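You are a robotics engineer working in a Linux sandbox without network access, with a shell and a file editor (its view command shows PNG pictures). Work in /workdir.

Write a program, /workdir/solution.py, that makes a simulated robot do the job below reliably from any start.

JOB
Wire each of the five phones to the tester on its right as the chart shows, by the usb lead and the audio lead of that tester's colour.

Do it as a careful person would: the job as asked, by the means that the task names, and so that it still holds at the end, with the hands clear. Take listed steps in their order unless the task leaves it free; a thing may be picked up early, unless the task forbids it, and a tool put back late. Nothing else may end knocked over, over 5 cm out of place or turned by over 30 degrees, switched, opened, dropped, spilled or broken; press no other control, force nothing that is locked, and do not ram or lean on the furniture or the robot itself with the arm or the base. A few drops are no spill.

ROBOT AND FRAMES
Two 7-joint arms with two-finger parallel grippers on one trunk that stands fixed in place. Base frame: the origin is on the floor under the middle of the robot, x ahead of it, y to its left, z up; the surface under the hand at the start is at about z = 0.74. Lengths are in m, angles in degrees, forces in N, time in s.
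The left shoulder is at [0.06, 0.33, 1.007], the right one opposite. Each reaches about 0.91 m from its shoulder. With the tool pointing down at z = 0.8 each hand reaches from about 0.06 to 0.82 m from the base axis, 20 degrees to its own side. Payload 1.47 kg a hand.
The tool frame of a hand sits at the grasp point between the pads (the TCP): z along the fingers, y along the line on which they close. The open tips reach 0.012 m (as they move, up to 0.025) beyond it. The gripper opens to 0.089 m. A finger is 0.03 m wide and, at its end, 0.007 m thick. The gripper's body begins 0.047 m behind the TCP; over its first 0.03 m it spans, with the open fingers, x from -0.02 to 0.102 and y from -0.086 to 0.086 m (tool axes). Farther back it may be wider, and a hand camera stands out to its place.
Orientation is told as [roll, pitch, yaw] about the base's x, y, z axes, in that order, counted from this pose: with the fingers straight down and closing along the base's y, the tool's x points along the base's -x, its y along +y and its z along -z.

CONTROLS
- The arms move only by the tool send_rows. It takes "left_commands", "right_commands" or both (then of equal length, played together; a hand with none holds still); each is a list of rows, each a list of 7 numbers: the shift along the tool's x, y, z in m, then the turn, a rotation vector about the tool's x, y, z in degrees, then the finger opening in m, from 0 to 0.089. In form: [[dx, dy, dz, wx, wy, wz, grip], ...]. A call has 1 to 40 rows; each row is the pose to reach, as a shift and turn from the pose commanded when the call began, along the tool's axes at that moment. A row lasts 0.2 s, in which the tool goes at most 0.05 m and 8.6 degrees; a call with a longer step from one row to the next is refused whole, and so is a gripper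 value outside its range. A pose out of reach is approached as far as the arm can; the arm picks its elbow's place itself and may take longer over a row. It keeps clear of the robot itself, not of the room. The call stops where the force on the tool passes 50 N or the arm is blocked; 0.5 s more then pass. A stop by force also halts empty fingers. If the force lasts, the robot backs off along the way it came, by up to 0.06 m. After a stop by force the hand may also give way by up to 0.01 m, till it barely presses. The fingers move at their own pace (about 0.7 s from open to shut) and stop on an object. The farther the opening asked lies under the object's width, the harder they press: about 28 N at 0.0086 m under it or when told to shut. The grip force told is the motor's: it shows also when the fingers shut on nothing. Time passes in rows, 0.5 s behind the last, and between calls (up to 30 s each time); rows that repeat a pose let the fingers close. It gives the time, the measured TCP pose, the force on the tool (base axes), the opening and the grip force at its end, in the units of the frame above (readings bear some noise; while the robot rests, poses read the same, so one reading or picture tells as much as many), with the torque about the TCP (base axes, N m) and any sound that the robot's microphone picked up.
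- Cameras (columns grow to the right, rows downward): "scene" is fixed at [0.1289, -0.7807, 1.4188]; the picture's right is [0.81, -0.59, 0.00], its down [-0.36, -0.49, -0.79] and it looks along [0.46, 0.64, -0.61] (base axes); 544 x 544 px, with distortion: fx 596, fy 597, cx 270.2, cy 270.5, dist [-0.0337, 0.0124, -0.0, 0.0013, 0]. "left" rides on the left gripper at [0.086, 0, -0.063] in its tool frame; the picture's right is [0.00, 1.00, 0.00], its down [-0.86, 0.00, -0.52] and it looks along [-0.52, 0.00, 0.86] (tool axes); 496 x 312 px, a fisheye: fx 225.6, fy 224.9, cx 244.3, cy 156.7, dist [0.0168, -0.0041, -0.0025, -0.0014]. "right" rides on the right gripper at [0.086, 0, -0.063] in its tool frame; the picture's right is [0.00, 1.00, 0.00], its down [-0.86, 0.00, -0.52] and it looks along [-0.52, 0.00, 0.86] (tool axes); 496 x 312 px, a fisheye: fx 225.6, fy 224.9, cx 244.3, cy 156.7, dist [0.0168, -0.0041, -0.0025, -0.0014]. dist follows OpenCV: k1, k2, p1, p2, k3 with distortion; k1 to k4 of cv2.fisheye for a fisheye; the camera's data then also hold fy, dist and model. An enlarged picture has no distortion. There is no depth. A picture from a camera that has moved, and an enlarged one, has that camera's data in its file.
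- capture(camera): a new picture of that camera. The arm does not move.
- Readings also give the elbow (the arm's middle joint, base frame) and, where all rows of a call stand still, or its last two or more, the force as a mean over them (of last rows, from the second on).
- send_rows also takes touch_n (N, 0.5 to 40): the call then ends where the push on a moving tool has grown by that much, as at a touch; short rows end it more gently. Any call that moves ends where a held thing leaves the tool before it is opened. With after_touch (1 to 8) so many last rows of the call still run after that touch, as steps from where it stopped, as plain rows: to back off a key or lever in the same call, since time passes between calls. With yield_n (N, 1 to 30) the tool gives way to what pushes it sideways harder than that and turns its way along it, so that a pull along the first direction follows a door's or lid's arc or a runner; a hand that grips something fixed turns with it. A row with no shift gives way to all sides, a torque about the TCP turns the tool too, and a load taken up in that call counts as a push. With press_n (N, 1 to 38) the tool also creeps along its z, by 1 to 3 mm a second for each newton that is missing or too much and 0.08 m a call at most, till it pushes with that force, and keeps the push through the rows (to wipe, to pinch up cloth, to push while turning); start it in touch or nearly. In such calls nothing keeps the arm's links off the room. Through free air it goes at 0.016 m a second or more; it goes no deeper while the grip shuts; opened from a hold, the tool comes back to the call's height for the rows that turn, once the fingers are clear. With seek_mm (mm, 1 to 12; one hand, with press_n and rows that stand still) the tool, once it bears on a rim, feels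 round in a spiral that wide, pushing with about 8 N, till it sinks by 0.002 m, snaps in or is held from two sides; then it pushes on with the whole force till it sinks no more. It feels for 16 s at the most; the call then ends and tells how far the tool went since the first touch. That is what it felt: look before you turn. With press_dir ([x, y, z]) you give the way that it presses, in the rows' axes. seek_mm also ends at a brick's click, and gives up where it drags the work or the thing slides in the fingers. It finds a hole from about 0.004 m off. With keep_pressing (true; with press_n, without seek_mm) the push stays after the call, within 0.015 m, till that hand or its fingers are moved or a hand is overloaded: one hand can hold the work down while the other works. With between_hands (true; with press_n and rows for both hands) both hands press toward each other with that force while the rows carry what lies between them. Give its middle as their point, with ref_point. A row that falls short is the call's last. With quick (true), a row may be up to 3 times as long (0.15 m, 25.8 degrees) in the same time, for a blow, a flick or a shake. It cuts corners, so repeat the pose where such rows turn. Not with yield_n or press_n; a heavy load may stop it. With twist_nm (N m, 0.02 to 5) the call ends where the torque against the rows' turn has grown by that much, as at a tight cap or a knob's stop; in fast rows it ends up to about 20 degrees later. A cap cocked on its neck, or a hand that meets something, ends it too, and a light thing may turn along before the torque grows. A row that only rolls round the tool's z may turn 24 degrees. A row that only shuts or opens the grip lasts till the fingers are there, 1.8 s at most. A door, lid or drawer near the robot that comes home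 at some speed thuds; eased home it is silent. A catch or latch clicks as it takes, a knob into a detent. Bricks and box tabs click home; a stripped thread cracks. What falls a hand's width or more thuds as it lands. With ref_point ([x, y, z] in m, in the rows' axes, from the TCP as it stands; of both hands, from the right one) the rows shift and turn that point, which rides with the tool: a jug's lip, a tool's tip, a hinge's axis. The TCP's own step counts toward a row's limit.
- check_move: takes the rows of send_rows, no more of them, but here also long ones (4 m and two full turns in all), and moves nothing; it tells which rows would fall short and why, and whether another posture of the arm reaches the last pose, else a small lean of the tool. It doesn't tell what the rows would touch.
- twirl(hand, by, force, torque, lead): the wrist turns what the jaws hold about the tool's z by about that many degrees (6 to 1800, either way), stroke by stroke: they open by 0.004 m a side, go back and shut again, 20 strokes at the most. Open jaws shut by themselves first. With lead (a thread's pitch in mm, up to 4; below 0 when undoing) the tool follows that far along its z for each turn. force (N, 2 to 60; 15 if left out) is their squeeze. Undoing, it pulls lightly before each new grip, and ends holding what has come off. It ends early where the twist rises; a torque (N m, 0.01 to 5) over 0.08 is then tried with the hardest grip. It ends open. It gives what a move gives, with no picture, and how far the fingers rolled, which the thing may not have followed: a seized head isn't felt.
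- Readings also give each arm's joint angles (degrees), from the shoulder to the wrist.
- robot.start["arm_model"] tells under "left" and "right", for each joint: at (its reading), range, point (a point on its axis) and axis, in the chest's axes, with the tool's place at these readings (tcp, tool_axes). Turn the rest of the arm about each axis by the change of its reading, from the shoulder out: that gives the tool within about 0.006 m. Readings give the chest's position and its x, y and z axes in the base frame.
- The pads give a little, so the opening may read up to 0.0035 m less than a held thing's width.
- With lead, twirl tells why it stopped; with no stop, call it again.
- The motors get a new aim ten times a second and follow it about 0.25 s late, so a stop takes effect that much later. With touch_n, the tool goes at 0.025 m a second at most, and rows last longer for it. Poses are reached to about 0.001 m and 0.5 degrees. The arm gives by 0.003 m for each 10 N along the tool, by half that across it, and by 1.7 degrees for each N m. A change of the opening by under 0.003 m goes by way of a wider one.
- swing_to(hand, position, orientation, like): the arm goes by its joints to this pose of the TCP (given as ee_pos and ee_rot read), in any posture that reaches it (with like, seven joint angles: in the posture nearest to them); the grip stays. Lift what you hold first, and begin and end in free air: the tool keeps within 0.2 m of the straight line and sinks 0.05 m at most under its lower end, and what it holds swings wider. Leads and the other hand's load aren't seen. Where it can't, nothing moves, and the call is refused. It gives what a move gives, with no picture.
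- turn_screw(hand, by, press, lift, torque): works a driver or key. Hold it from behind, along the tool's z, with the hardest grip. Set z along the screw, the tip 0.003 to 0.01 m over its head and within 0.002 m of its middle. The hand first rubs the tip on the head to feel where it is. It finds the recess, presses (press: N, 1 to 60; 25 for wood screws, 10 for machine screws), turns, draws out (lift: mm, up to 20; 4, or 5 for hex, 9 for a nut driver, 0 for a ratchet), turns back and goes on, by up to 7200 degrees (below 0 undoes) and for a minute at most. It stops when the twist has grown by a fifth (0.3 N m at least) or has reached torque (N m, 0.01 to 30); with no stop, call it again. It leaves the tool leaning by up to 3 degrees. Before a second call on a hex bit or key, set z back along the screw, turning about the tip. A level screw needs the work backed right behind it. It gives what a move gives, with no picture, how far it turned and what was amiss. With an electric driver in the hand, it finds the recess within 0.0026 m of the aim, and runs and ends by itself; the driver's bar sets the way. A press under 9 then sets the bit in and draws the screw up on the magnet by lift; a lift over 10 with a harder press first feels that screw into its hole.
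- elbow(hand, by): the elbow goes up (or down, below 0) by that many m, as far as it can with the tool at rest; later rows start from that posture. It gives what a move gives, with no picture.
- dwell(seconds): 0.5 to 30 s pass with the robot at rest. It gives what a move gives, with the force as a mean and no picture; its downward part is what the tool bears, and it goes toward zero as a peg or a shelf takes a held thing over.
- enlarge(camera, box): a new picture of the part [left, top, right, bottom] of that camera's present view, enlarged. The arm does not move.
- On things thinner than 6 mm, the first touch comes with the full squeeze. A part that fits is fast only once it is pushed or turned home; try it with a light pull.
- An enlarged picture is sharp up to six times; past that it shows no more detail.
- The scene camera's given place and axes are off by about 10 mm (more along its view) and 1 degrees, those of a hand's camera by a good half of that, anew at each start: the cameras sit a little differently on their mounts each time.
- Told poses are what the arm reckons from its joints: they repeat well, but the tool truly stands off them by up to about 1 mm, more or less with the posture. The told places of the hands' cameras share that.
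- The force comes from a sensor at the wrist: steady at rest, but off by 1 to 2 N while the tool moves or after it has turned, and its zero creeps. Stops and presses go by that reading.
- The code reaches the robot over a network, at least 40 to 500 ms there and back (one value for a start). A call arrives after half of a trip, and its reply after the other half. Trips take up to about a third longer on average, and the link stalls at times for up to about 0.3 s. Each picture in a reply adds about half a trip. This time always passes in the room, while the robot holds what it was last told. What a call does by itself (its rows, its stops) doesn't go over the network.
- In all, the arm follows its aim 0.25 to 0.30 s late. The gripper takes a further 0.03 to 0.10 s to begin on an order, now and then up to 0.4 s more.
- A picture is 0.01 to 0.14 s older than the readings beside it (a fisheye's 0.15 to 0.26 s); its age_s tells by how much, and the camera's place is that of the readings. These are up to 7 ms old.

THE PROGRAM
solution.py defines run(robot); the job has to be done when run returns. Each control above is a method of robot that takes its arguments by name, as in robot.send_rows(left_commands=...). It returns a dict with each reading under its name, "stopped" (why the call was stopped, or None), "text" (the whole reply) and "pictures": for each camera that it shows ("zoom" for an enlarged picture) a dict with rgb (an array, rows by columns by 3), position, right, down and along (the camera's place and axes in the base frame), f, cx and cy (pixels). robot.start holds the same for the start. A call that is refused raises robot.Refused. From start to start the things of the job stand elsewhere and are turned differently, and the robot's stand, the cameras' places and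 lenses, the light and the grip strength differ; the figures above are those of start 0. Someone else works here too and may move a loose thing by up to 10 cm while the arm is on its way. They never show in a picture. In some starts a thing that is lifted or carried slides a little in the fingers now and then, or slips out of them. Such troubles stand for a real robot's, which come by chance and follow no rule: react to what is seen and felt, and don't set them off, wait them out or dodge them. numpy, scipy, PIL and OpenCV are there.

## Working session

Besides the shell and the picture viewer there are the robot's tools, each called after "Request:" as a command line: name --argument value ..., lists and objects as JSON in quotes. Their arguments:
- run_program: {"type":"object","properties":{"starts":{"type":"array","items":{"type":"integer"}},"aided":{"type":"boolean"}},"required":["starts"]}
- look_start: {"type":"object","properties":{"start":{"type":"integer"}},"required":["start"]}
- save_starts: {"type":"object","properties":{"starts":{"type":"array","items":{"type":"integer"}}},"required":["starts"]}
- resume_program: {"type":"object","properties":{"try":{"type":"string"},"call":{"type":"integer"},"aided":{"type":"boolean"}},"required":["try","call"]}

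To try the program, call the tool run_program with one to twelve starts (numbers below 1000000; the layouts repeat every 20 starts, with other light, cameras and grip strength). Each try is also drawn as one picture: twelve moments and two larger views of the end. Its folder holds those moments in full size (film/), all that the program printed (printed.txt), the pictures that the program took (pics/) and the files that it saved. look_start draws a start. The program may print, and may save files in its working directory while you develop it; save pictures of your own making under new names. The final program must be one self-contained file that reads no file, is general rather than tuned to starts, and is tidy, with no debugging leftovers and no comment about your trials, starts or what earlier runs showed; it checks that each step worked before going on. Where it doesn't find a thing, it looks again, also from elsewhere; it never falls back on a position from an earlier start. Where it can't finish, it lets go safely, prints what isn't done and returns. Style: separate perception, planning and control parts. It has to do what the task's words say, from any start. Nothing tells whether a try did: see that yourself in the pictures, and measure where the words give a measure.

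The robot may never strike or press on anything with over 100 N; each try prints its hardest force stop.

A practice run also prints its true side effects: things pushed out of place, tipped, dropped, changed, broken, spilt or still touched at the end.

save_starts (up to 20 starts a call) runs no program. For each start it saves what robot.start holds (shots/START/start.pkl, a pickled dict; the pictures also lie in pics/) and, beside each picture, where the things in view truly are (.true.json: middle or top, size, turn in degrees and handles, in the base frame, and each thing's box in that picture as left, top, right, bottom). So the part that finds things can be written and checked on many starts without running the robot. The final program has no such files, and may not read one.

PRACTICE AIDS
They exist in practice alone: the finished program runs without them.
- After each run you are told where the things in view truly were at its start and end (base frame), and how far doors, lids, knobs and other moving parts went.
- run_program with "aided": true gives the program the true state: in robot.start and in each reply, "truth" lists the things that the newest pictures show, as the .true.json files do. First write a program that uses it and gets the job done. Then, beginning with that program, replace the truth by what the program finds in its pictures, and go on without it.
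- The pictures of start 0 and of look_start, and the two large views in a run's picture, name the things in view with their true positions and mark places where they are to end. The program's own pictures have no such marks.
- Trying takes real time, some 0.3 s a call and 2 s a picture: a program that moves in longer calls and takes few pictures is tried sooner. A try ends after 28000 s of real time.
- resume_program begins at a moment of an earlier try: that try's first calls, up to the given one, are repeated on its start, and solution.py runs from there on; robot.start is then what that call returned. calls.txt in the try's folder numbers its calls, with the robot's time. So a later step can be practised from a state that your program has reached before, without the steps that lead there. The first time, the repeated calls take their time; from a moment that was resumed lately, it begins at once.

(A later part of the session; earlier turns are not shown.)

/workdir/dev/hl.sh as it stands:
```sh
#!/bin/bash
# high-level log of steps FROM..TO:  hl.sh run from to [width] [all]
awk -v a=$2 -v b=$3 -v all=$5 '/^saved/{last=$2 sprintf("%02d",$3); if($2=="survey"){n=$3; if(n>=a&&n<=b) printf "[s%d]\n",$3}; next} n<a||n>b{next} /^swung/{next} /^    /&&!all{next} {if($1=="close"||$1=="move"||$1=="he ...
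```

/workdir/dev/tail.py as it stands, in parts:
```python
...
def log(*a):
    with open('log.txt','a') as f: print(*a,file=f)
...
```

View /workdir/tmp/a.png

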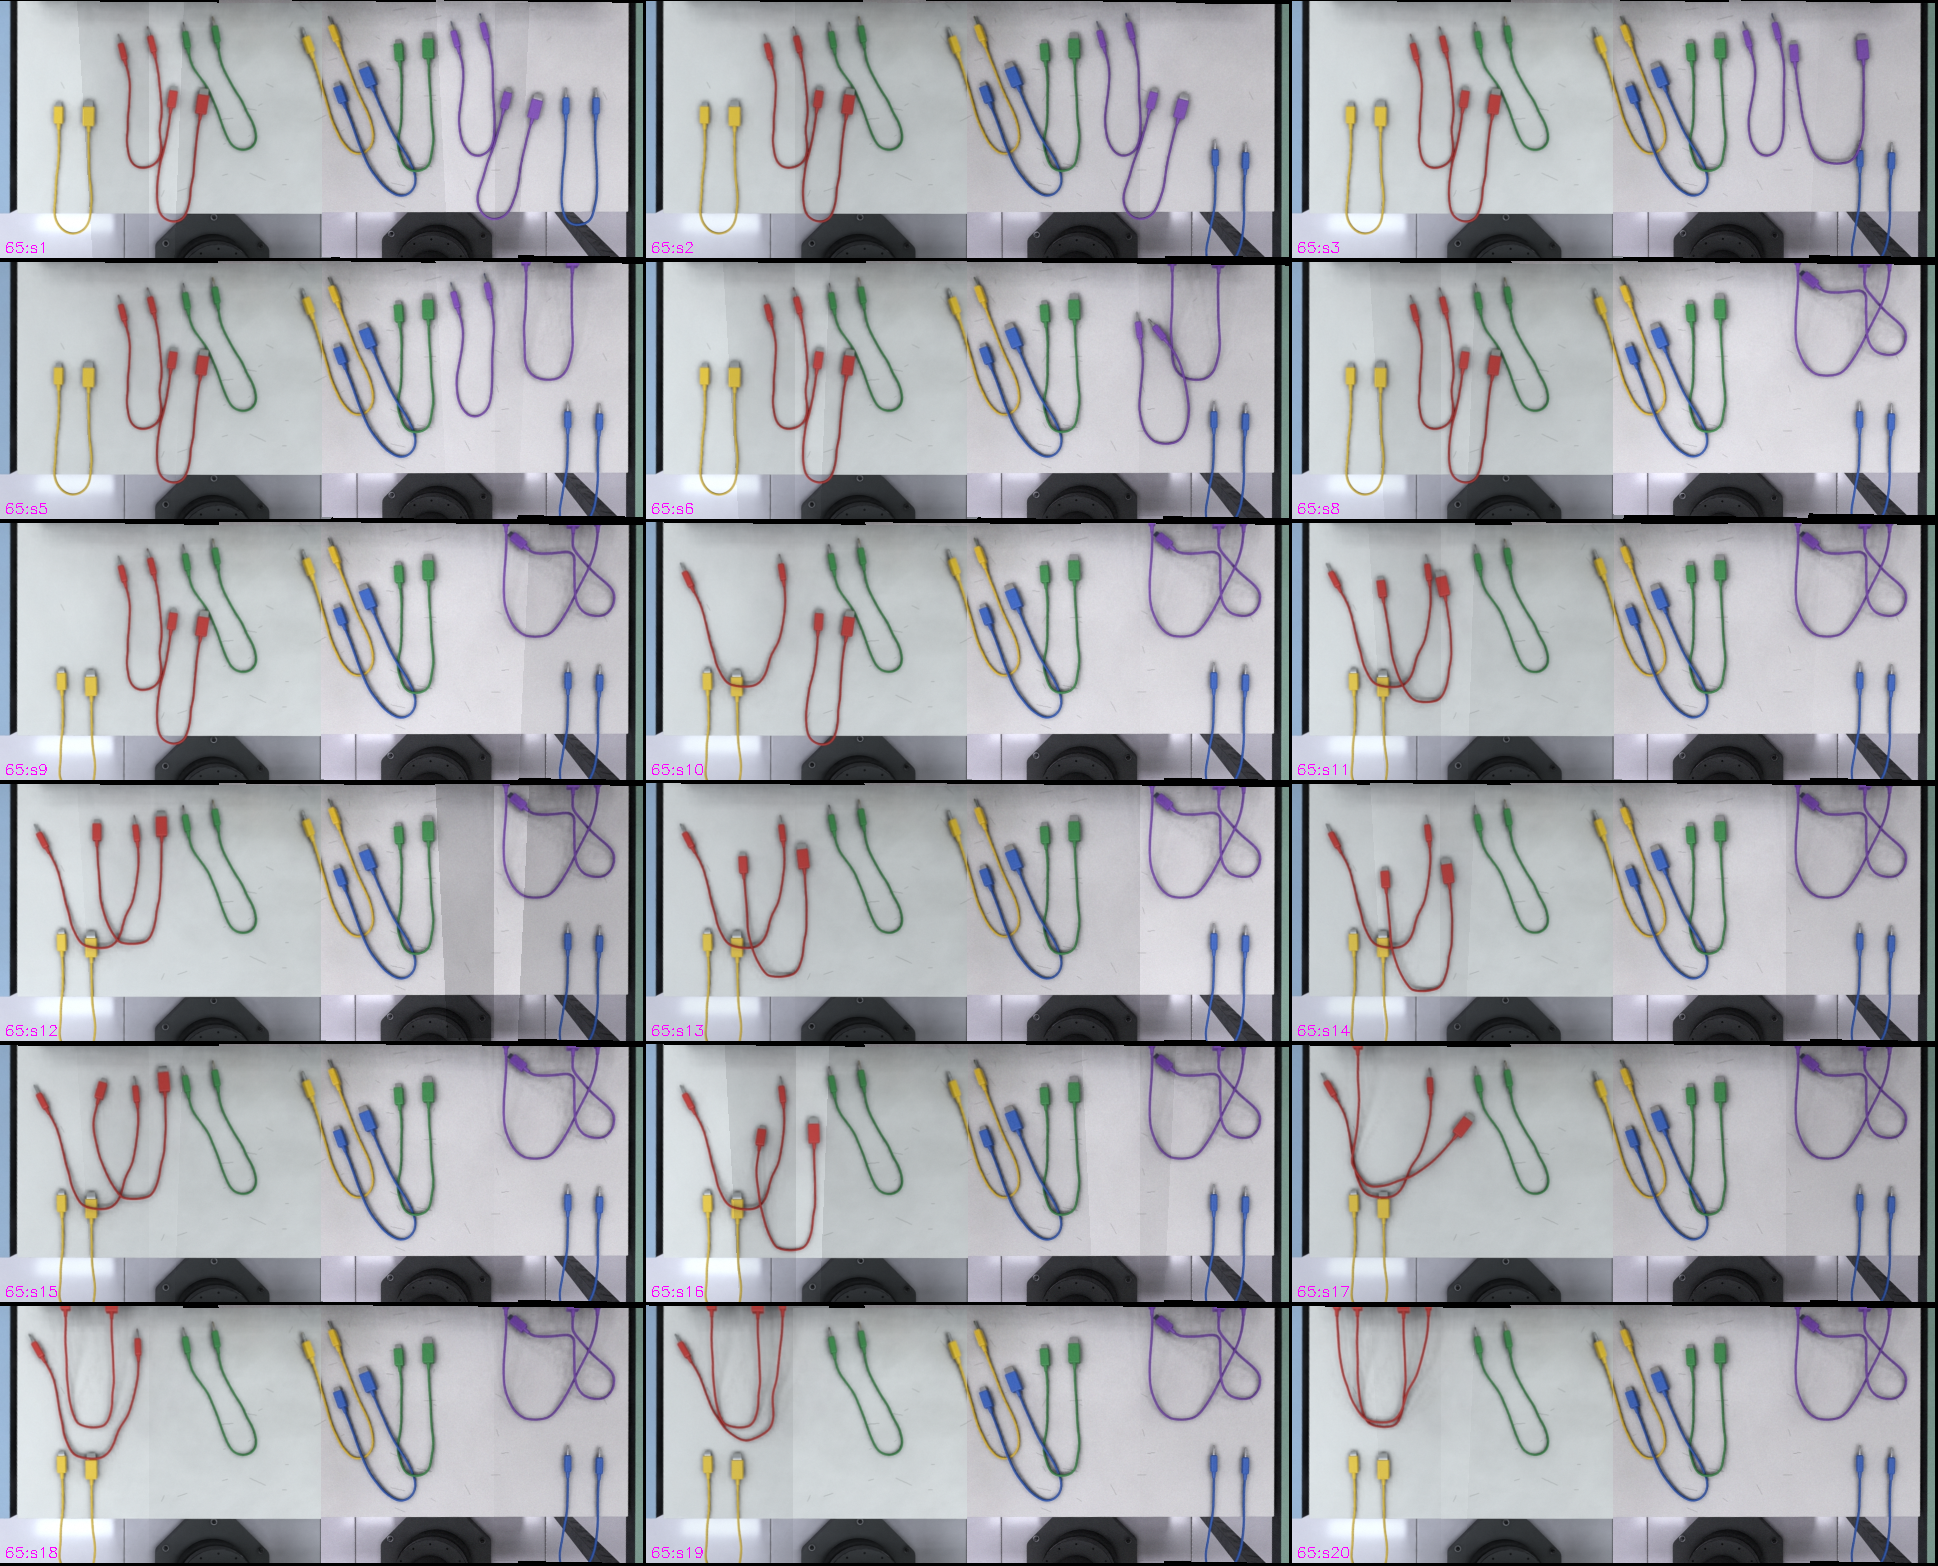

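```bash
cd /workdir && dev/hl.sh 018_start65 5 7 200 1; dev/hl.sh 018_start65 8 16 260 | grep -v "^leads\|^fit\|^grasp"; python3 dev/sv.py 018:65 @-0.29,0.16 5-8 @0,0.45 21-26 28-36
```

```text
[s5]
leads [('ba', [('(-221.5,-344.9)', 0), ('(-224.4,-388.8)', -2)])]
offers pap/rr:2.8 pat/r:6.1 pap/rb:6.5 rap/lr(6)<yut/lP:14.6 rup/lr(4)<yut/lP:15.4 rap/l(2)<yut/lP:18.4 rut/lb(8)<yut/lP:28.3 bup/rr(5)<pap/rr:29.2 rup/l(10)<yut/lP:30.2 bap/r(7)<pap/rP:31.9 yup/lr(7)
    r 349.7 14 [-213.8 -217.6 75.0 0.0 0.0 -81.7] err [0.2 -0.4 0.3 0.0 0.0 -0.4] F [-0.2 -0.1 -0.2] w 59.6 [-54  18  71 132 -24  45 -64] e1.28   
close05 move pap/rr grasp (-213.8,-217.6) -82 open 16.6 None shift (-1.5,-1.0) landing (-95.0,-284.0)
    r 353.4 8 [-215.3 -218.6 8.0 0.0 0.0 -81.7] err [-0.3 0.1 -0.6 0.1 0.0 0.2] F [-0.2 -0.4  0. ] w 16.4 [-41  27  56 133 -38  37 -56] e1.25   
    r 355.7 12 [-215.3 -218.6 -14.0 0.0 0.0 -81.7] err [-0.1 0.2 13.1 0.0 0.0 0.2] F [0.  0.  0.1] w 16.4 [-40  28  54 132 -39  37 -55] e1.25 stopped in row 7 (right hand): the force on the tool chang
    r 357.3 2 [-215.4 -218.4 -0.9 0.0 0.0 -81.4] err [-0.1 -0.1 -0.1 0.1 0.0 0.0] F [ 0.1 -0.1 -0.3] w 2.3 [-40  28  54 132 -39  37 -55] e1.25   
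    r 358.7 2 [-215.4 -218.4 7.0 0.0 0.0 -81.4] err [0.0 -0.2 -0.4 0.1 0.0 0.0] F [-0.3 -0.1 -1. ] w 2.3 [-41  27  55 133 -38  37 -56] e1.25   
    r 370.6 10 [-80.0 -211.3 220.0 0.0 0.0 -81.7] err [0.3 0.4 0.4 0.1 0.1 0.3] F [ 0.   0.  -0.1] w 2.3 [-32  32  60  87 -28  77 -68] e1.24   
    r 375.4 17 [-251.0 -284.0 12.0 0.0 0.0 -90.0] err [0.1 0.6 0.0 0.0 0.0 0.2] F [ 0.4  0.3 -0.5] w 2.3 [-54  15  60 144 -26  31 -63] e1.28   
    r 376.9 2 [-251.0 -284.0 2.0 0.0 0.0 -90.0] err [0.1 0.2 -0.1 0.0 0.0 0.2] F [0.5 0.4 0.3] w 2.3 [-52  17  56 144 -30  30 -61] e1.28   
    r 379.3 6 [-251.0 -284.0 75.0 0.0 0.0 -90.0] err [0.1 0.0 -0.1 0.1 0.0 0.2] F [ 0.1 -0.1  0.3] w 6.8 [-66  -9  74 143  13  40 -92] e1.30   
    l 383.3 15 [-140.0 240.0 280.0 0.0 15.0 0.0] err [0.0 0.0 0.4 0.0 -0.2 -0.0] F [ 0.4  0.  -0.4] w 88.7 [ -39   45   81   72  -36  109 -146] e1.21   
    r 383.3 15 [-140.0 -240.0 280.0 0.0 15.0 0.0] err [0.4 0.7 -0.5 0.0 -0.1 -0.1] F [0.3 0.4 0.1] w 88.4 [ -32   35   63   73  -24  103 -152] e1.23   
[s6]
leads [('ba', [('(-221.4,-345.0)', 0), ('(-224.4,-388.9)', -2)]), ('pa', [('(-96.4,-240.7)', 7), ('(-100.0,-269.1)', 39)])]
offers pap/r:3.3 pap/rr:3.9 rap/lr(6)<yut/lP:14.6 rup/lr(5)<yut/lP:15.9 rap/l(2)<yut/lP:18.2 bup/rr(5)<gut/rP:22.9 rut/lb(8)<yut/lP:28.3 bap/rr(11)<gut/rP:28.5 bap/r(7)<gut/rP:30.2 rup/l(10)<yut/lP:30
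    r 395.7 8 [-103.1 -241.6 75.0 0.0 0.0 7.4] err [-1.0 -0.0 0.5 0.0 0.2 0.3] F [ 0.4  0.3 -0.2] w 59.6 [ -40   39   60  106  -40   59 -152] e1.22   
close06 close pap/r was (-96.4,-240.7) 7 [('(-97.6,-241.0)', 7, '22.6x9.2 m0.13'), ('(-100.8,-269.4)', 41, '22.0x9.1 m0.13')]
grasp open 15.5 None [7. 0.]
    r 399.6 8 [-104.4 -240.4 8.0 0.0 0.0 7.5] err [0.0 -0.1 -0.6 0.0 0.2 0.2] F [0.2 0.6 0.1] w 16.0 [ -36   45   53  107  -46   52 -148] e1.19   
    r 402.2 7 [-104.4 -240.4 -4.0 0.0 0.0 7.5] err [0.8 -0.7 3.8 -0.1 0.1 0.1] F [ 0.1 -0.1  0.8] w 16.0 [ -35   46   52  107  -47   51 -148] e1.19 stopped in row 7 (right hand): the force on the tool
    r 403.8 2 [-103.7 -241.1 -0.2 -0.1 0.1 7.6] err [-0.2 0.1 -0.1 0.0 0.0 0.1] F [ 0.1 -0.1 -0.2] w 9.5 [ -35   46   52  107  -47   51 -148] e1.19   
    r 405.1 2 [-103.7 -241.1 7.0 -0.1 0.1 7.6] err [-0.0 0.3 -0.3 0.1 0.0 0.0] F [ 0.2 -0.5 -0.2] w 9.5 [ -36   45   52  107  -46   52 -148] e1.19   
    r 409.3 5 [-63.3 -257.6 31.7 0.0 0.1 0.0] err [-0.6 0.2 -0.2 0.1 0.0 -0.3] F [-0.1  0.1  0. ] w 9.5 [ -33   47   51   98  -42   57 -146] e1.18   
fit (0.2,-0.4) yaw 0.8 22.9x10.4 m0.18
held03 held reach [17.5 0.0 4.1] plug [0.2 -0.8 0.0] droop 1.0 mouth [0.0 -0.2 0.2]
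    r 415.3 20 [-10.7 -256.9 31.7 0.0 0.1 0.0] err [-6.2 0.3 0.3 0.0 0.2 0.3] F [-0.9 -0.2 -0.7] w 9.5 [ -26   54   48   83  -42   63 -150] e1.15 stopped in row 20 (right hand): the force on the tool 
push True [0.8 0.3 0.3 0.0 0.2 0.3]
    r 416.5 1 [-16.9 -256.6 32.0 0.0 0.3 0.3] err [0.0 0.0 -0.2 0.1 -0.3 -0.1] F [-3.5 -0.6  0.4] w 9.5 [ -26   54   48   83  -42   62 -150] e1.15   
    r 418.5 4 [-16.9 -256.6 75.0 0.0 0.3 0.3] err [0.6 0.6 0.8 0.1 -0.4 -0.1] F [ 0.3  0.  -0.1] w 14.4 [ -27   50   50   82  -40   66 -151] e1.17   
    l 421.7 9 [-140.0 240.0 280.0 0.0 15.0 0.0] err [0.0 -0.2 0.4 0.0 -0.2 -0.0] F [ 1.  -0.1  0. ] w 88.7 [ -39   45   81   72  -36  109 -146] e1.21   
    r 421.7 9 [-140.0 -240.0 280.0 0.0 15.0 0.0] err [-1.0 -0.1 -0.7 -0.1 -0.5 -0.0] F [0.1 0.  0.1] w 88.4 [ -30   32   59   74  -21  101 -154] e1.24   
[s7]
leads [('ba', [('(-221.3,-344.8)', 0), ('(-224.3,-388.6)', -2)]), ('pa', [('(-83.4,-292.8)', 0)])]
offers pat/r:-17.9 rap/lr(5)<yut/lP:14.2 rup/lr(5)<yut/lP:15.9 rap/l(2)<yut/lP:18.2 rut/lb(8)<yut/lP:28.1 bup/rr(6)<gut/rP:30.1 rup/l(10)<yut/lP:30.1 bap/r(7)<gut/rP:30.4 bat/rb(10)<gut/rP:33.5 bap/rr
    r 432.8 9 [-90.0 -292.8 75.0 0.0 0.0 0.0] err [-0.6 0.8 -0.4 0.1 0.3 -0.1] F [0.2 0.4 0. ] w 59.6 [ -41   37   54  105  -35   57 -152] e1.22   
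close07 close pat/r was (-83.4,-292.8) 0 [('(-84.5,-293.3)', 1, '22.9x9.3 m0.14')]
grasp open 18.5 0.003 [1. 0.]
    r 436.2 8 [-91.1 -293.4 8.0 0.0 0.0 1.1] err [0.7 0.1 0.4 0.2 -0.2 -0.2] F [0.2 0.  0.4] w 18.0 [ -38   44   49  106  -42   50 -149] e1.20   
    r 437.8 3 [-91.1 -293.4 3.0 0.0 0.0 1.1] err [0.6 0.2 0.1 0.2 -0.1 -0.1] F [-0.3  0.2 -0.1] w 18.0 [ -38   44   48  106  -43   50 -149] e1.19   
    r 439.4 2 [-91.1 -293.4 3.0 0.0 0.0 1.1] err [0.7 -0.0 0.3 -0.3 -0.3 -0.1] F [-0.3  0.1  0. ] w 9.5 [ -38   44   48  106  -43   50 -148] e1.19   
    r 440.6 1 [-91.1 -293.4 7.0 0.0 0.0 1.1] err [0.6 -0.2 -0.1 -0.3 -0.3 -0.2] F [-0.5  0.4 -0.1] w 9.5 [ -38   44   49  106  -43   50 -149] e1.20   
    r 446.9 6 [-63.3 -374.4 35.3 0.0 0.0 0.0] err [0.4 -0.7 0.1 -0.2 -0.2 -0.0] F [-0.1 -0.4  0.1] w 9.5 [ -43   44   48   99  -40   55 -159] e1.19  pop 
fit (2.3,-0.4) yaw 0.2 23.8x10.1 m0.27
held04 held reach [17.3 0.0 0.5] plug [0.8 -1.7 1.2] droop -3.0 mouth [0.0 -0.4 0.2]
    r 451.5 20 [-11.2 -373.1 35.1 0.0 3.0 0.0] err [-20.0 -0.2 0.8 0.1 0.5 -0.0] F [-2.3 -0.4  2.6] w 9.5 [ -36   51   46   84  -38   65 -162] e1.16 stopped in row 14 (right hand): the force on the to
push False [-13.0 -0.2 0.8 0.1 0.5 -0.0]
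    r 457.3 1 [-31.2 -373.3 35.9 0.1 3.5 -0.0] err [8.8 -0.5 3.5 -0.1 4.3 0.3] F [-1.1 -0.4  0. ] w 9.5 [ -31   56   44   73  -37   74 -165] e1.14 stopped in row 1 (right hand): it sank and bears agai
seek False [-4.3 -0.6 4.3 0.0 4.8 0.3]
    r 458.4 1 [-23.9 -373.8 39.3 0.0 7.8 0.3] err [1.5 -0.0 -0.0 0.0 -0.2 0.1] F [ 2.4  0.5 -1.2] w 9.5 [ -31   55   44   74  -37   74 -165] e1.14   
    r 460.1 3 [-25.9 -373.1 35.1 0.0 3.0 0.0] err [0.7 -0.2 0.1 -0.1 0.3 -0.0] F [ 0.2 -0.1 -0.1] w 12.4 [ -35   52   45   82  -38   65 -162] e1.16   
    r 461.7 2 [-25.9 -373.1 35.1 0.0 3.0 0.0] err [0.4 -0.4 -0.2 -0.1 0.3 -0.1] F [-0.1  0.1  0.1] w 9.5 [ -35   52   45   83  -38   65 -162] e1.16   
    r 464.1 8 [-11.2 -373.1 35.1 0.0 3.0 0.0] err [-9.7 -0.6 0.1 -0.1 0.8 0.1] F [-1.  -0.5  0.1] w 9.5 [ -34   53   45   80  -38   67 -163] e1.15 stopped in row 8 (right hand): the force on the tool 
push True [-2.7 -0.6 0.1 -0.1 0.8 0.1]
    r 465.7 1 [-20.8 -373.7 35.2 -0.1 3.8 0.1] err [0.1 0.0 -0.2 0.1 -0.4 0.0] F [-3.7 -1.1  1.3] w 9.5 [ -34   53   45   81  -38   66 -163] e1.16   
    r 467.7 4 [-20.8 -373.7 75.0 -0.1 3.8 0.1] err [0.2 0.3 -0.5 0.1 -0.6 -0.1] F [-0.8  0.2 -1.1] w 14.8 [ -34   49   46   80  -36   70 -164] e1.17   
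    l 470.8 10 [-140.0 240.0 280.0 0.0 15.0 0.0] err [0.0 -0.1 0.4 0.0 -0.2 -0.0] F [ 0.4  0.  -0.2] w 88.7 [ -39   45   81   72  -36  109 -146] e1.21   
    r 470.8 10 [-140.0 -240.0 280.0 0.0 15.0 0.0] err [-2.2 0.7 -1.4 0.0 -1.0 -0.1] F [-0.1  0.1  0. ] w 88.7 [ -30   30   57   76  -19  100 -155] e1.25   
[s8]
offers rap/lr(6)<yut/lP:14.6 rup/lr(4)<yut/lP:15.4 rap/l(2)<yut/lP:18.1 bup/rr(3)<gut/rP:21.5 bap/r(7)<gut/rP:24.2 bap/rr(8)<gut/rP:25.5 bat/rb(10)<gut/rP:27.2 gap/lr(4)<bup/rr:27.5 rut/lb(8)<yut/lP:28.3 gap/lb(7)<bup/rr:30.1 rup/l(10)<yut/lP:30.2 gup/rb(7)<bu
close08 move yut/lP grasp (-288.6,321.9) -4 open 11.0 None shift (-0.5,0.5) landing (-215.9,345.9)
[s9]
offers rap/lr:7.6 rup/lr:8.4 rap/l:11.2 rut/lb:21.3 bup/rr(3)<gut/rP:21.6 rup/l:23.2 bap/r(7)<gut/rP:24.2 bap/rr(8)<gut/rP:25.1 bat/rb(10)<gut/rP:27.2 gap/lr(4)<bup/rr:29.0 gap/lb(7)<bup/rr:31.5 gup/rb(7)<bup/rr:31.8
close09 move rap/lr grasp (-232.0,248.0) 91 open 15.3 None shift (0.0,0.0) landing (-70.0,316.0)
[s10]
offers rup/lr:4.8 rat/l:6.8 rup/lb:12.7 rup/l:14.0 bup/rr(3)<gut/rP:21.5 bap/r(7)<gut/rP:24.2 bap/rr(8)<gut/rP:25.3 bat/rb(10)<gut/rP:27.2 gap/lr(4)<bup/rr:28.4 gap/lb(7)<bup/rr:31.0 gup/rb(7)<bup/rr:31.2 yup/lr(9)<rut/lP:31.5
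close10 move rup/lr grasp (-307.3,206.2) 80 open 15.9 None shift (-0.5,-1.0) landing (-90.0,260.0)
[s11]
offers rup/lr:8.5 rup/l:16.3 yup/lr(8)<gat/lP:18.4 yat/lb(7)<bup/rr:20.3 yap/l(7)<bup/rr:20.7 bup/rr(3)<gut/rP:21.6 bap/r(7)<gut/rP:24.2 bap/rr(8)<gut/rP:25.1 rap/l(8)<rup/lr:26.5 bat/rb(10)<gut/rP:27.3 yap/lr(17)<gat/lP:27.6 rap/lb(9)<rup/lr:27.7
close11 move rup/lr grasp (-250.2,263.2) 88 open 12.9 None shift (0.5,2.5) landing (-65.0,264.0)
[s12]
offers rup/lr:10.2 rup/l:16.2 yup/lr(7)<gat/lP:17.9 rat/l(0)<rup/lr:19.3 bup/rr(3)<gut/rP:21.5 bap/r(7)<gut/rP:24.2 bap/rr(8)<gut/rP:25.2 bat/rb(10)<gut/rP:27.2 gap/lr(4)<bup/rr:28.2 gap/lb(7)<bup/rr:30.8 gup/rb(7)<bup/rr:31.0 gup/l(8)<bup/rr:31.8
close12 move rup/lr grasp (-223.7,262.6) 92 open 11.9 None shift (0.0,2.0) landing (-110.0,260.0)
[s13]
offers rup/lr:12.1 rup/l:14.5 yup/lr(8)<gat/lP:18.4 yat/lb(7)<bup/rr:20.3 yap/l(7)<bup/rr:20.7 rat/l:21.0 bup/rr(3)<gut/rP:21.5 bap/r(7)<gut/rP:24.2 bap/rr(8)<gut/rP:25.1 bat/rb(10)<gut/rP:27.2 yap/lr(17)<gat/lP:27.7 gap/lr(4)<bup/rr:29.2
close13 move rup/lr grasp (-269.7,259.8) 95 open 12.6 None shift (-0.5,1.5) landing (-130.0,260.0)
[s14]
offers rup/lr:13.9 rup/l:14.0 yup/lr(8)<gat/lP:18.4 yat/lb(7)<bup/rr:20.3 yap/l(7)<bup/rr:20.7 rat/l:21.0 bup/rr(3)<gut/rP:21.6 bap/r(7)<gut/rP:24.3 bap/rr(8)<gut/rP:25.3 yap/lr(16)<gat/lP:26.3 bat/rb(10)<gut/rP:27.3 gap/lr(4)<bup/rr:27.8
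close14 move rup/lr grasp (-289.4,262.8) 94 open 11.9 None shift (-0.5,1.0) landing (-55.0,260.0)
[s15]
offers rup/lr:15.4 rup/l:16.4 yup/lr(8)<gat/lP:19.1 rat/l:21.1 bup/rr(3)<gut/rP:21.5 bap/r(7)<gut/rP:24.2 bap/rr(8)<gut/rP:25.1 bat/rb(10)<gut/rP:27.2 gap/lr(4)<bup/rr:29.2 gap/lb(7)<bup/rr:31.7 gup/rb(7)<bup/rr:32.0 but/r(6)<gut/rP:32.1
close15 move rup/lr grasp (-215.5,258.7) 92 open 11.9 None shift (0.0,1.5) landing (-115.0,244.0)
[s16]
offers rup/l:15.3 rup/lr:17.4 rat/l:21.1 bup/rr(3)<gut/rP:21.5 bap/r(7)<gut/rP:24.2 bap/rr(8)<gut/rP:25.0 yup/lr(8)<gat/lP:26.0 bat/rb(10)<gut/rP:27.2 gap/lr(4)<bup/rr:28.0 gap/lb(7)<bup/rr:30.6 gup/rb(7)<bup/rr:30.8 gup/l(8)<bup/rr:31.6
close16 close rup/l was (-130.6,288.5) -8 [('(-129.0,288.2)', -7, '21.9x12.6 m0.11')]
held05 held reach [17.6 0.0 5.2] plug [0.1 -0.2 0.0] droop 15.0 mouth [0.0 0.1 -0.1]
push True [1.3 -0.2 0.8 -0.1 0.1 -0.0]
```

View /workdir/tmp/a.png

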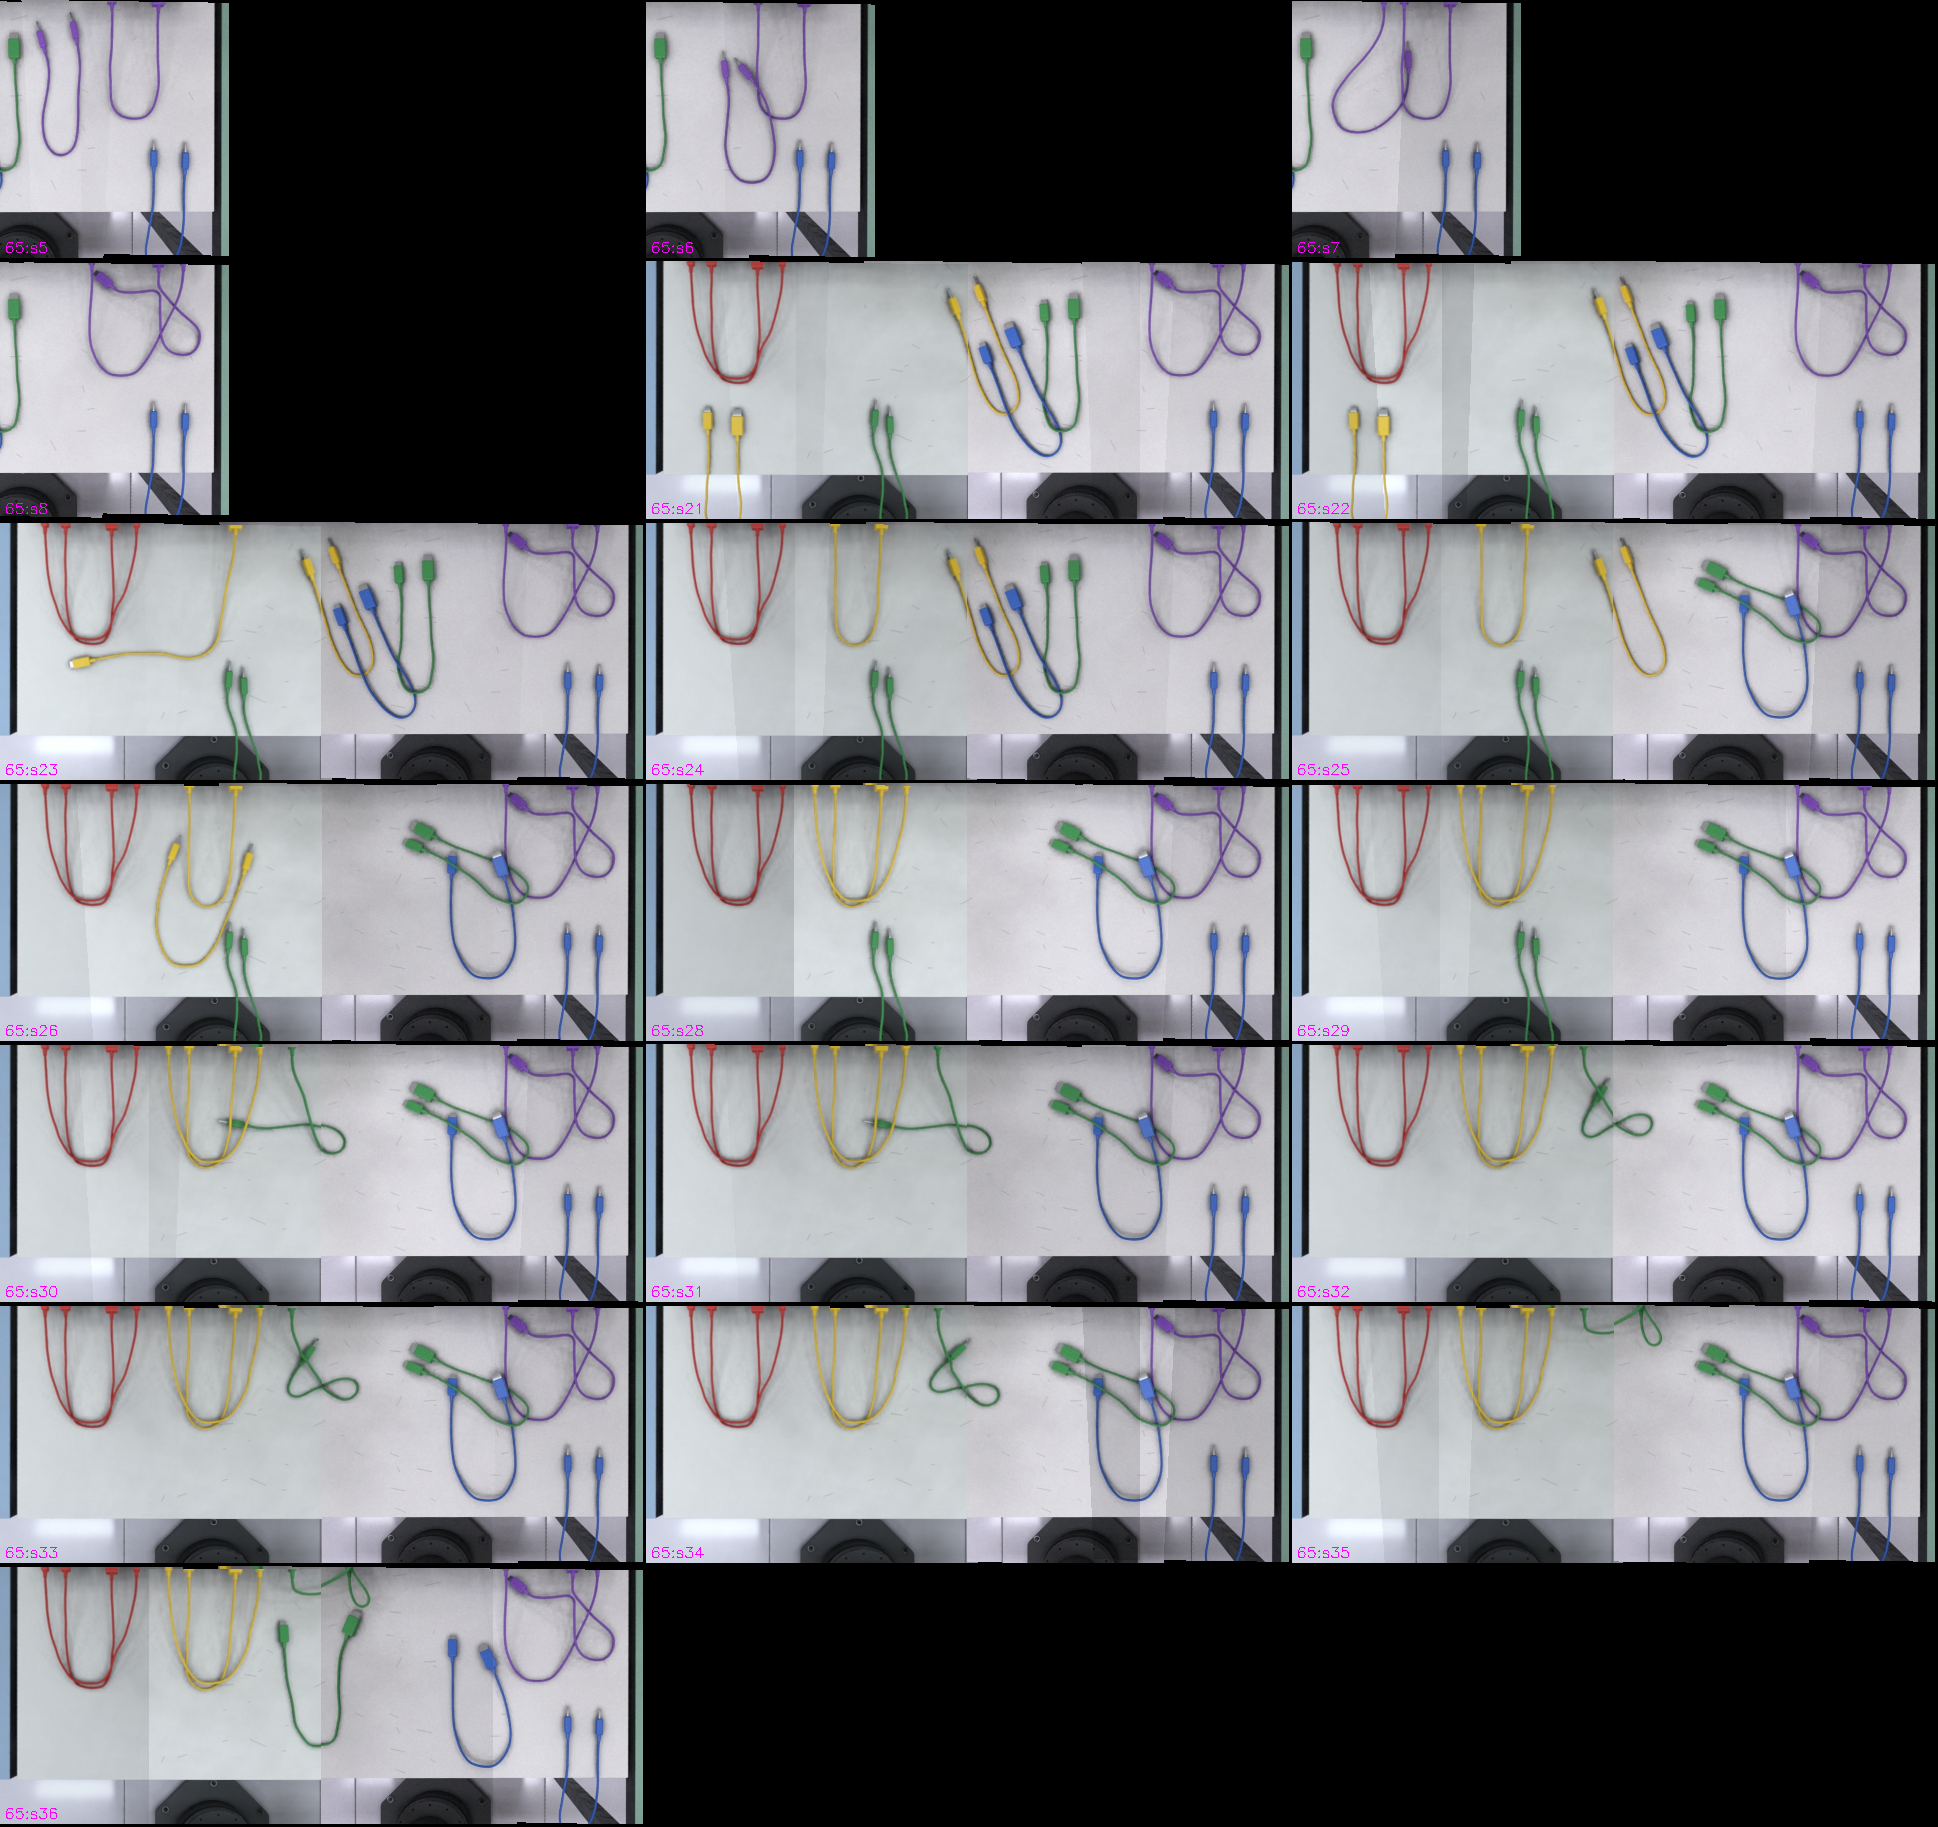

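```bash
cd /workdir && python3 dev/sv.py 018:67 1-3 5-14 16-18 20-22 24 018:63 1 6 9-11
```

```text
(no output)
```

View /workdir/tmp/a.png

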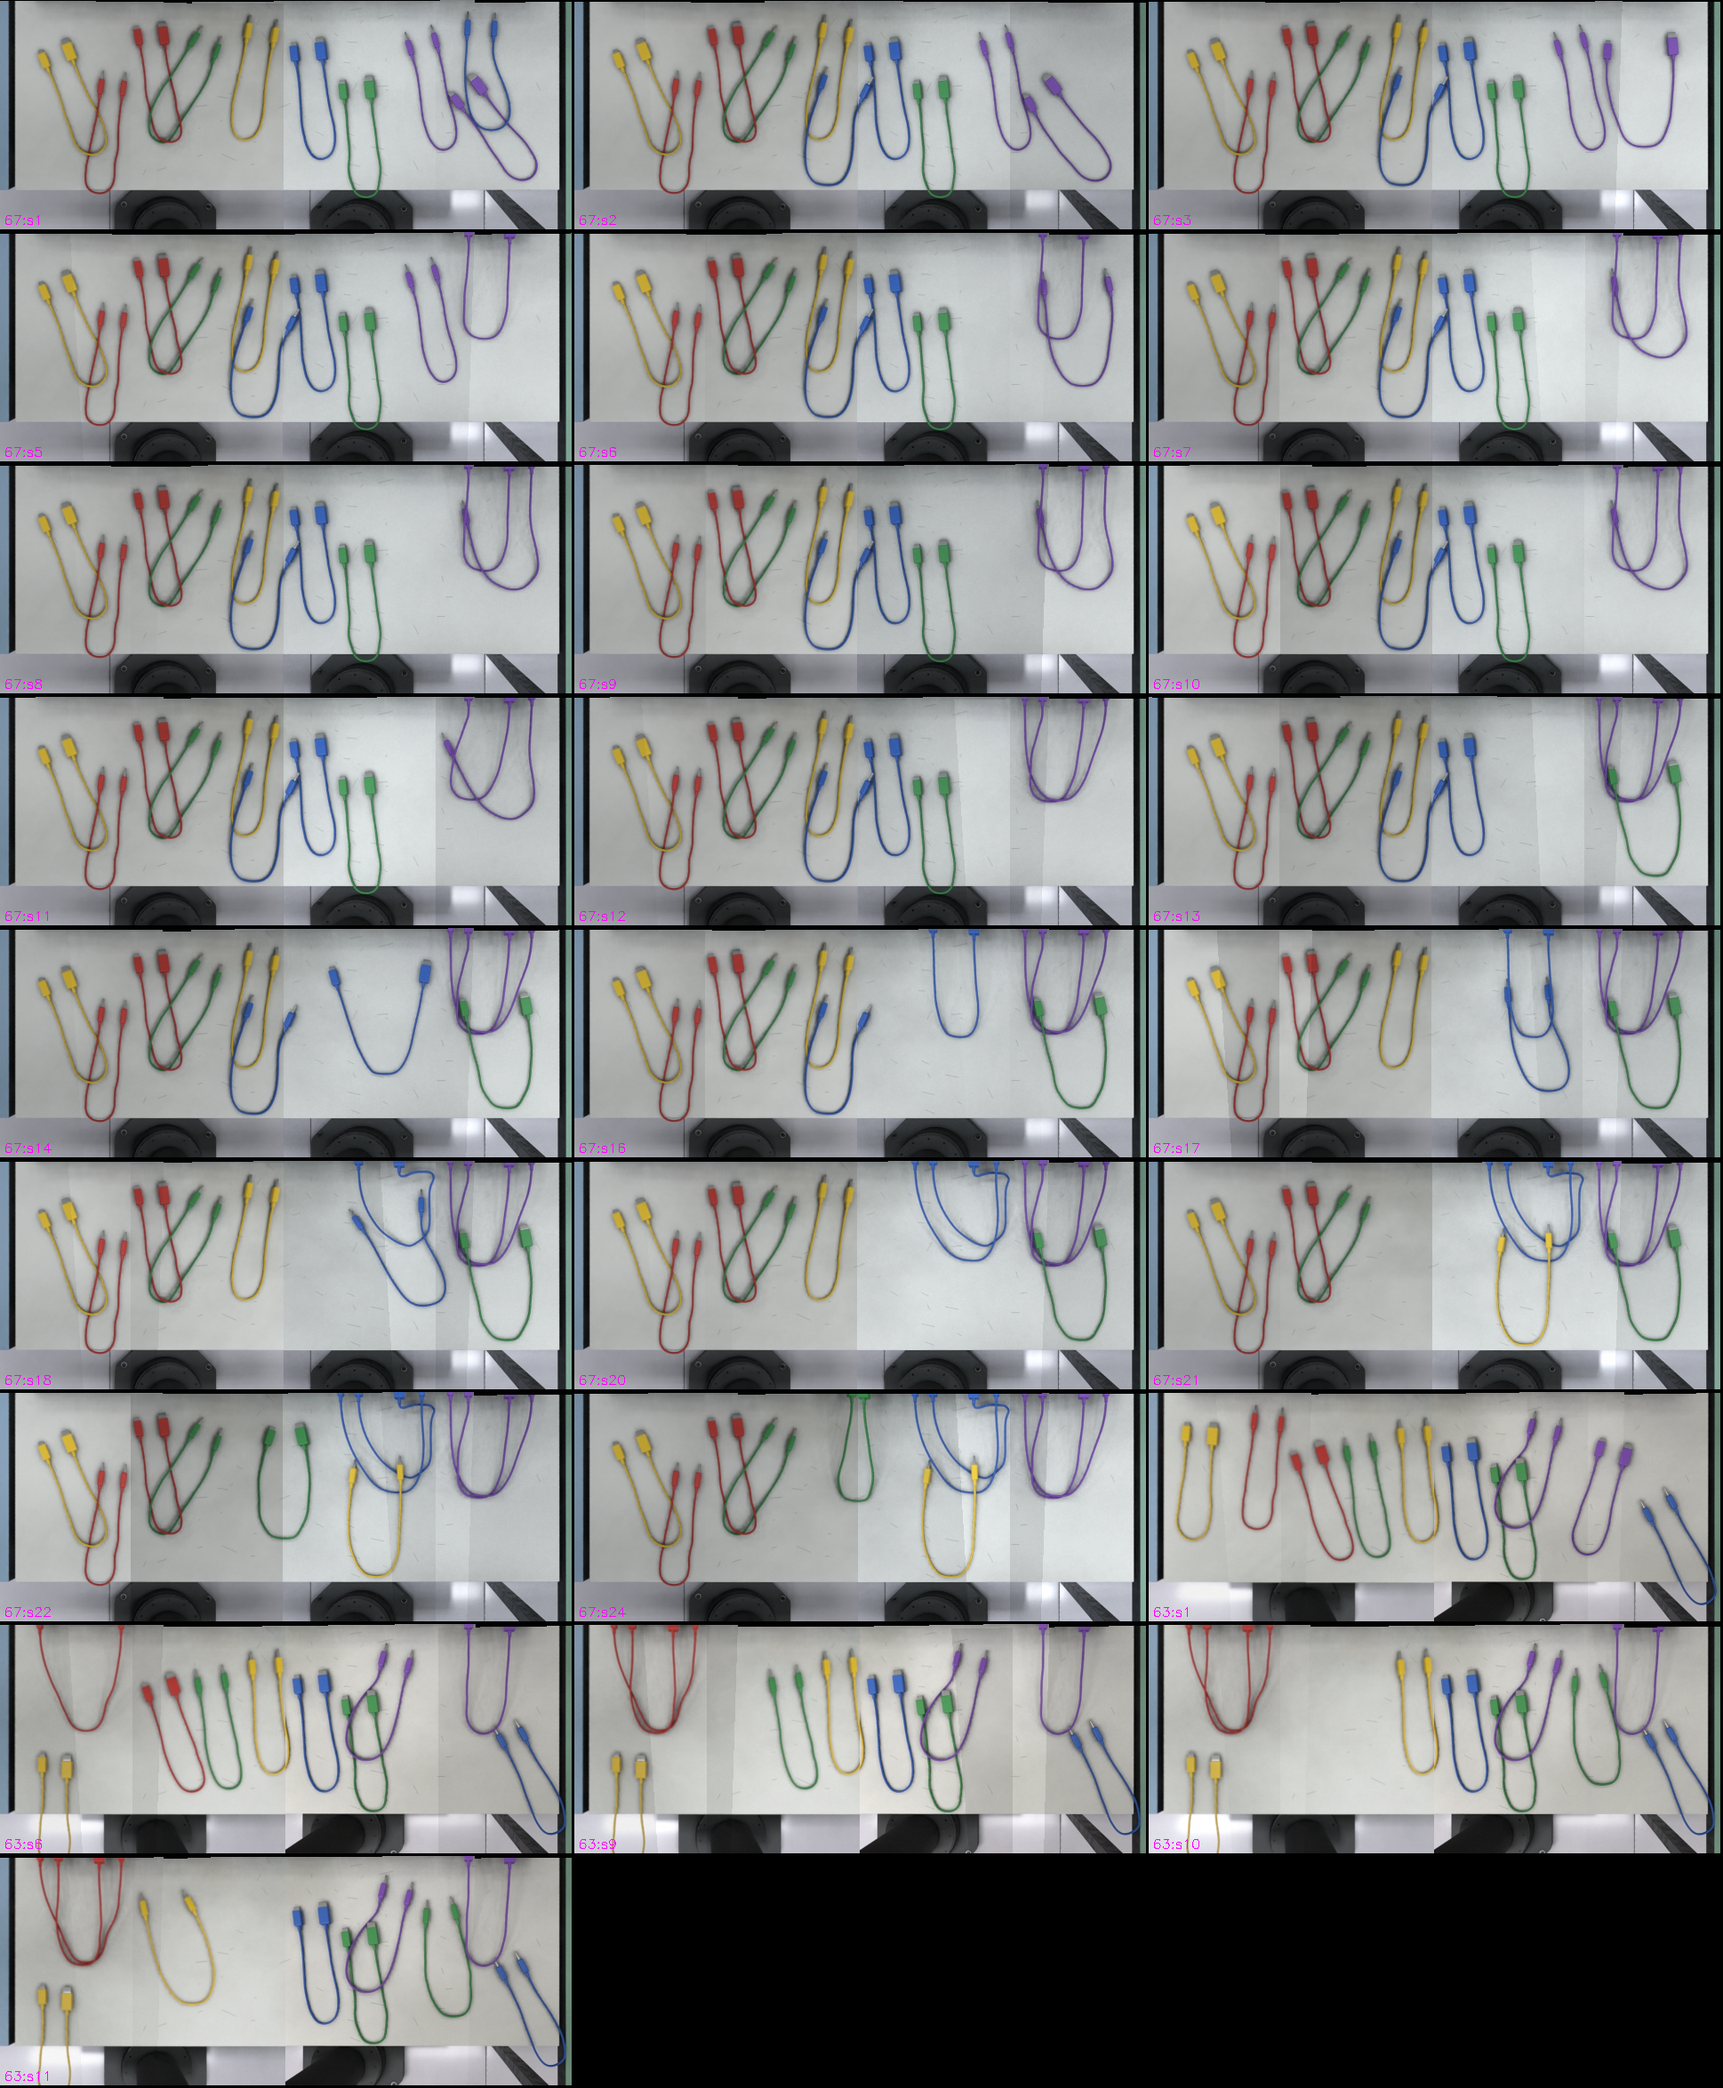

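```bash
cd /workdir && cat > dev/t_land.py <<'E'
# where relayed plugs land, against the aim
import sys,re,glob
import numpy as np
rows=[]
for run in sorted(r for a in sys.argv[1:] for r in glob.glob('/workdir/runs/'+a)):
    pend=None; cnt={}
    for l in open(run+'/log.txt'):
        if l.startswith('saved survey'): n=int(l.split()[2])
        if l.startswith('move') and l.split()[1].endswith('r') and len(l.split()[1])==6:
            pend=(l.split()[1],complex(*map(float,re.search(r'landing \((\S+),(\S+)\)',l).groups())),n,complex(*map(float,re.search(r'grasp \((\S+),(\S+)\)',l).groups())),int(l.split()[4]))
        if l.startswith('SETBACK'): pend=None
        if l.startswith('leads') and pend:
            d=dict(eval(l[6:])); e=d.get(pend[0][:2]); cnt[pend[0][:2]]=cnt.get(pend[0][:2],0)+1
            if e and all(e) and len(e)==2:
                p=[complex(*eval(x[0]))-pend[1] for x in e]
                print(run[18:],'s%d'%pend[2],pend[0],'#%d'%cnt[pend[0][:2]],'aim %4.0f %4.0f'%(pend[1].real,pend[1].imag),'from %4.0f yaw %4d'%(pend[3].imag,pend[4]),' L %4.0f %4.0f %4d  R %4.0f %4.0f %4d  gap %4.0f mid %4.0f'%(p[0].real,p[0].imag,e[0][1],p[1].real,p[1].imag,e[1][1],(p[0]-p[1]).imag,(p[0]+p[1]).imag/2))
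            else: print(run[18:],'s%d'%pend[2],pend[0],e)
            pend=None
E
python3 dev/t_land.py '018_*'; python3 dev/sv.py 018:77 1 2 4-6 8-15 16 18-24
```

```text
start63 s6 rup/lr #1 aim  -95  280 from  143 yaw  106  L   -5   59    3  R   -5  -23   19  gap   82 mid   18
start63 s9 gap/rr #1 aim  -90 -268 from   87 yaw  -89  L   -4   46   -4  R    2    1   16  gap   45 mid   24
start65 s2 pup/rr #1 aim  -70 -312 from -237 yaw -109  L   -5   58    5  R    0  -37    4  gap   95 mid   11
start65 s5 pap/rr #1 aim  -95 -284 from -218 yaw  -82  L   -1   43    7  R   -5   15   39  gap   28 mid   29
start65 s9 rap/lr #1 aim  -70  316 from  248 yaw   91  L  -10   74   25  R   -0  -57    9  gap  131 mid    8
start65 s10 rup/lr #1 aim  -90  260 from  206 yaw   80  L   -4   63    8  R   -0  -22   12  gap   85 mid   21
start65 s11 rup/lr #2 aim  -65  264 from  263 yaw   88  L   -4   50    0  R    4  -40    1  gap   90 mid    5
start65 s12 rup/lr #3 aim -110  260 from  263 yaw   92  L   -4   53    3  R    4  -30    6  gap   84 mid   11
start65 s13 rup/lr #4 aim -130  260 from  260 yaw   95  L   -5   58    4  R    3  -28    8  gap   87 mid   15
start65 s14 rup/lr #5 aim  -55  260 from  263 yaw   94  L  -10   48  -15  R    1  -40    5  gap   88 mid    4
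start65 s15 rup/lr #6 aim -115  244 from  259 yaw   92  L  -16   44   -8  R  -10  -29    2  gap   74 mid    8
start65 s24 bup/rr #1 aim -100 -236 from -121 yaw  -60  L  -15   52   -3  R  -17  -16   19  gap   68 mid   18
start65 s25 yap/lr #1 aim  -95  192 from  -60 yaw  114  L   -2   14  -22  R  -14  -88  -16  gap  103 mid  -37
start65 s35 gup/rr #1 aim  -95   -4 from -283 yaw  -38  L    0   57    3  R   11  -39  -22  gap   96 mid    9
start67 s1 bap/rr #1 aim -130   52 from -326 yaw  -69  L    1    7  -18  R  -14  -62  -25  gap   70 mid  -27
start67 s2 pup/rr #1 aim  -70 -332 from -383 yaw  -54  L  -11   59   -3  R   -3  -43    4  gap  102 mid    8
start67 s5 pap/rr #1 aim  -80 -352 from -252 yaw  -77  L   -6   65  -15  R   -2  -39   12  gap  104 mid   13
start67 s12 gup/rr #1 aim -120 -344 from -127 yaw  -91  L   -7   63   11  R   -3  -34   11  gap   97 mid   15
start67 s13 bup/rr #1 aim  -70 -156 from  -57 yaw  -89  L   -8   78   16  R   -2  -64   -9  gap  142 mid    7
start67 s16 bap/rr #2 aim  -95 -180 from   59 yaw -102  L  -12   63    5  R   -8   -1   12  gap   65 mid   31
start67 s20 yap/rr #1 aim -130 -140 from   69 yaw -108  L   -2   33   -8  R    3  -41    2  gap   74 mid   -4
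start67 s21 gup/rr #2 aim  -70    4 from -345 yaw  -95  L   -2   22  -18  R   -1  -31   14  gap   53 mid   -4
start77 s4 bap/rr #1 aim -100 -140 from -321 yaw -112  L   -2    6  -17  R    5  -54  -18  gap   60 mid  -24
start77 s5 pup/rr #1 aim  -90 -356 from -221 yaw -129  L   -8   21  -18  R    1  -46   -5  gap   67 mid  -12
start77 s10 bap/rr #2 aim  -90 -188 from -145 yaw  -73  L    4   52    4  R   -8  -42    6  gap   93 mid    5
start77 s14 yap/rr #1 aim -120 -192 from  -11 yaw  -77  L  -11   82   16  R   -4   -1   23  gap   82 mid   40
start77 s15 gap/lr #1 aim  -70   24 from  134 yaw   85  L   -3   45  -22  R   -1    3   12  gap   41 mid   24
start77 s23 rup/lr #1 aim -100   16 from  283 yaw   51  L   -5   40   -8  R    6  -14   13  gap   54 mid   13
start79 s1 yup/lr #1 aim -125  108 from  318 yaw   96  L   -2   54    6  R   -7  -16   20  gap   70 mid   19
```

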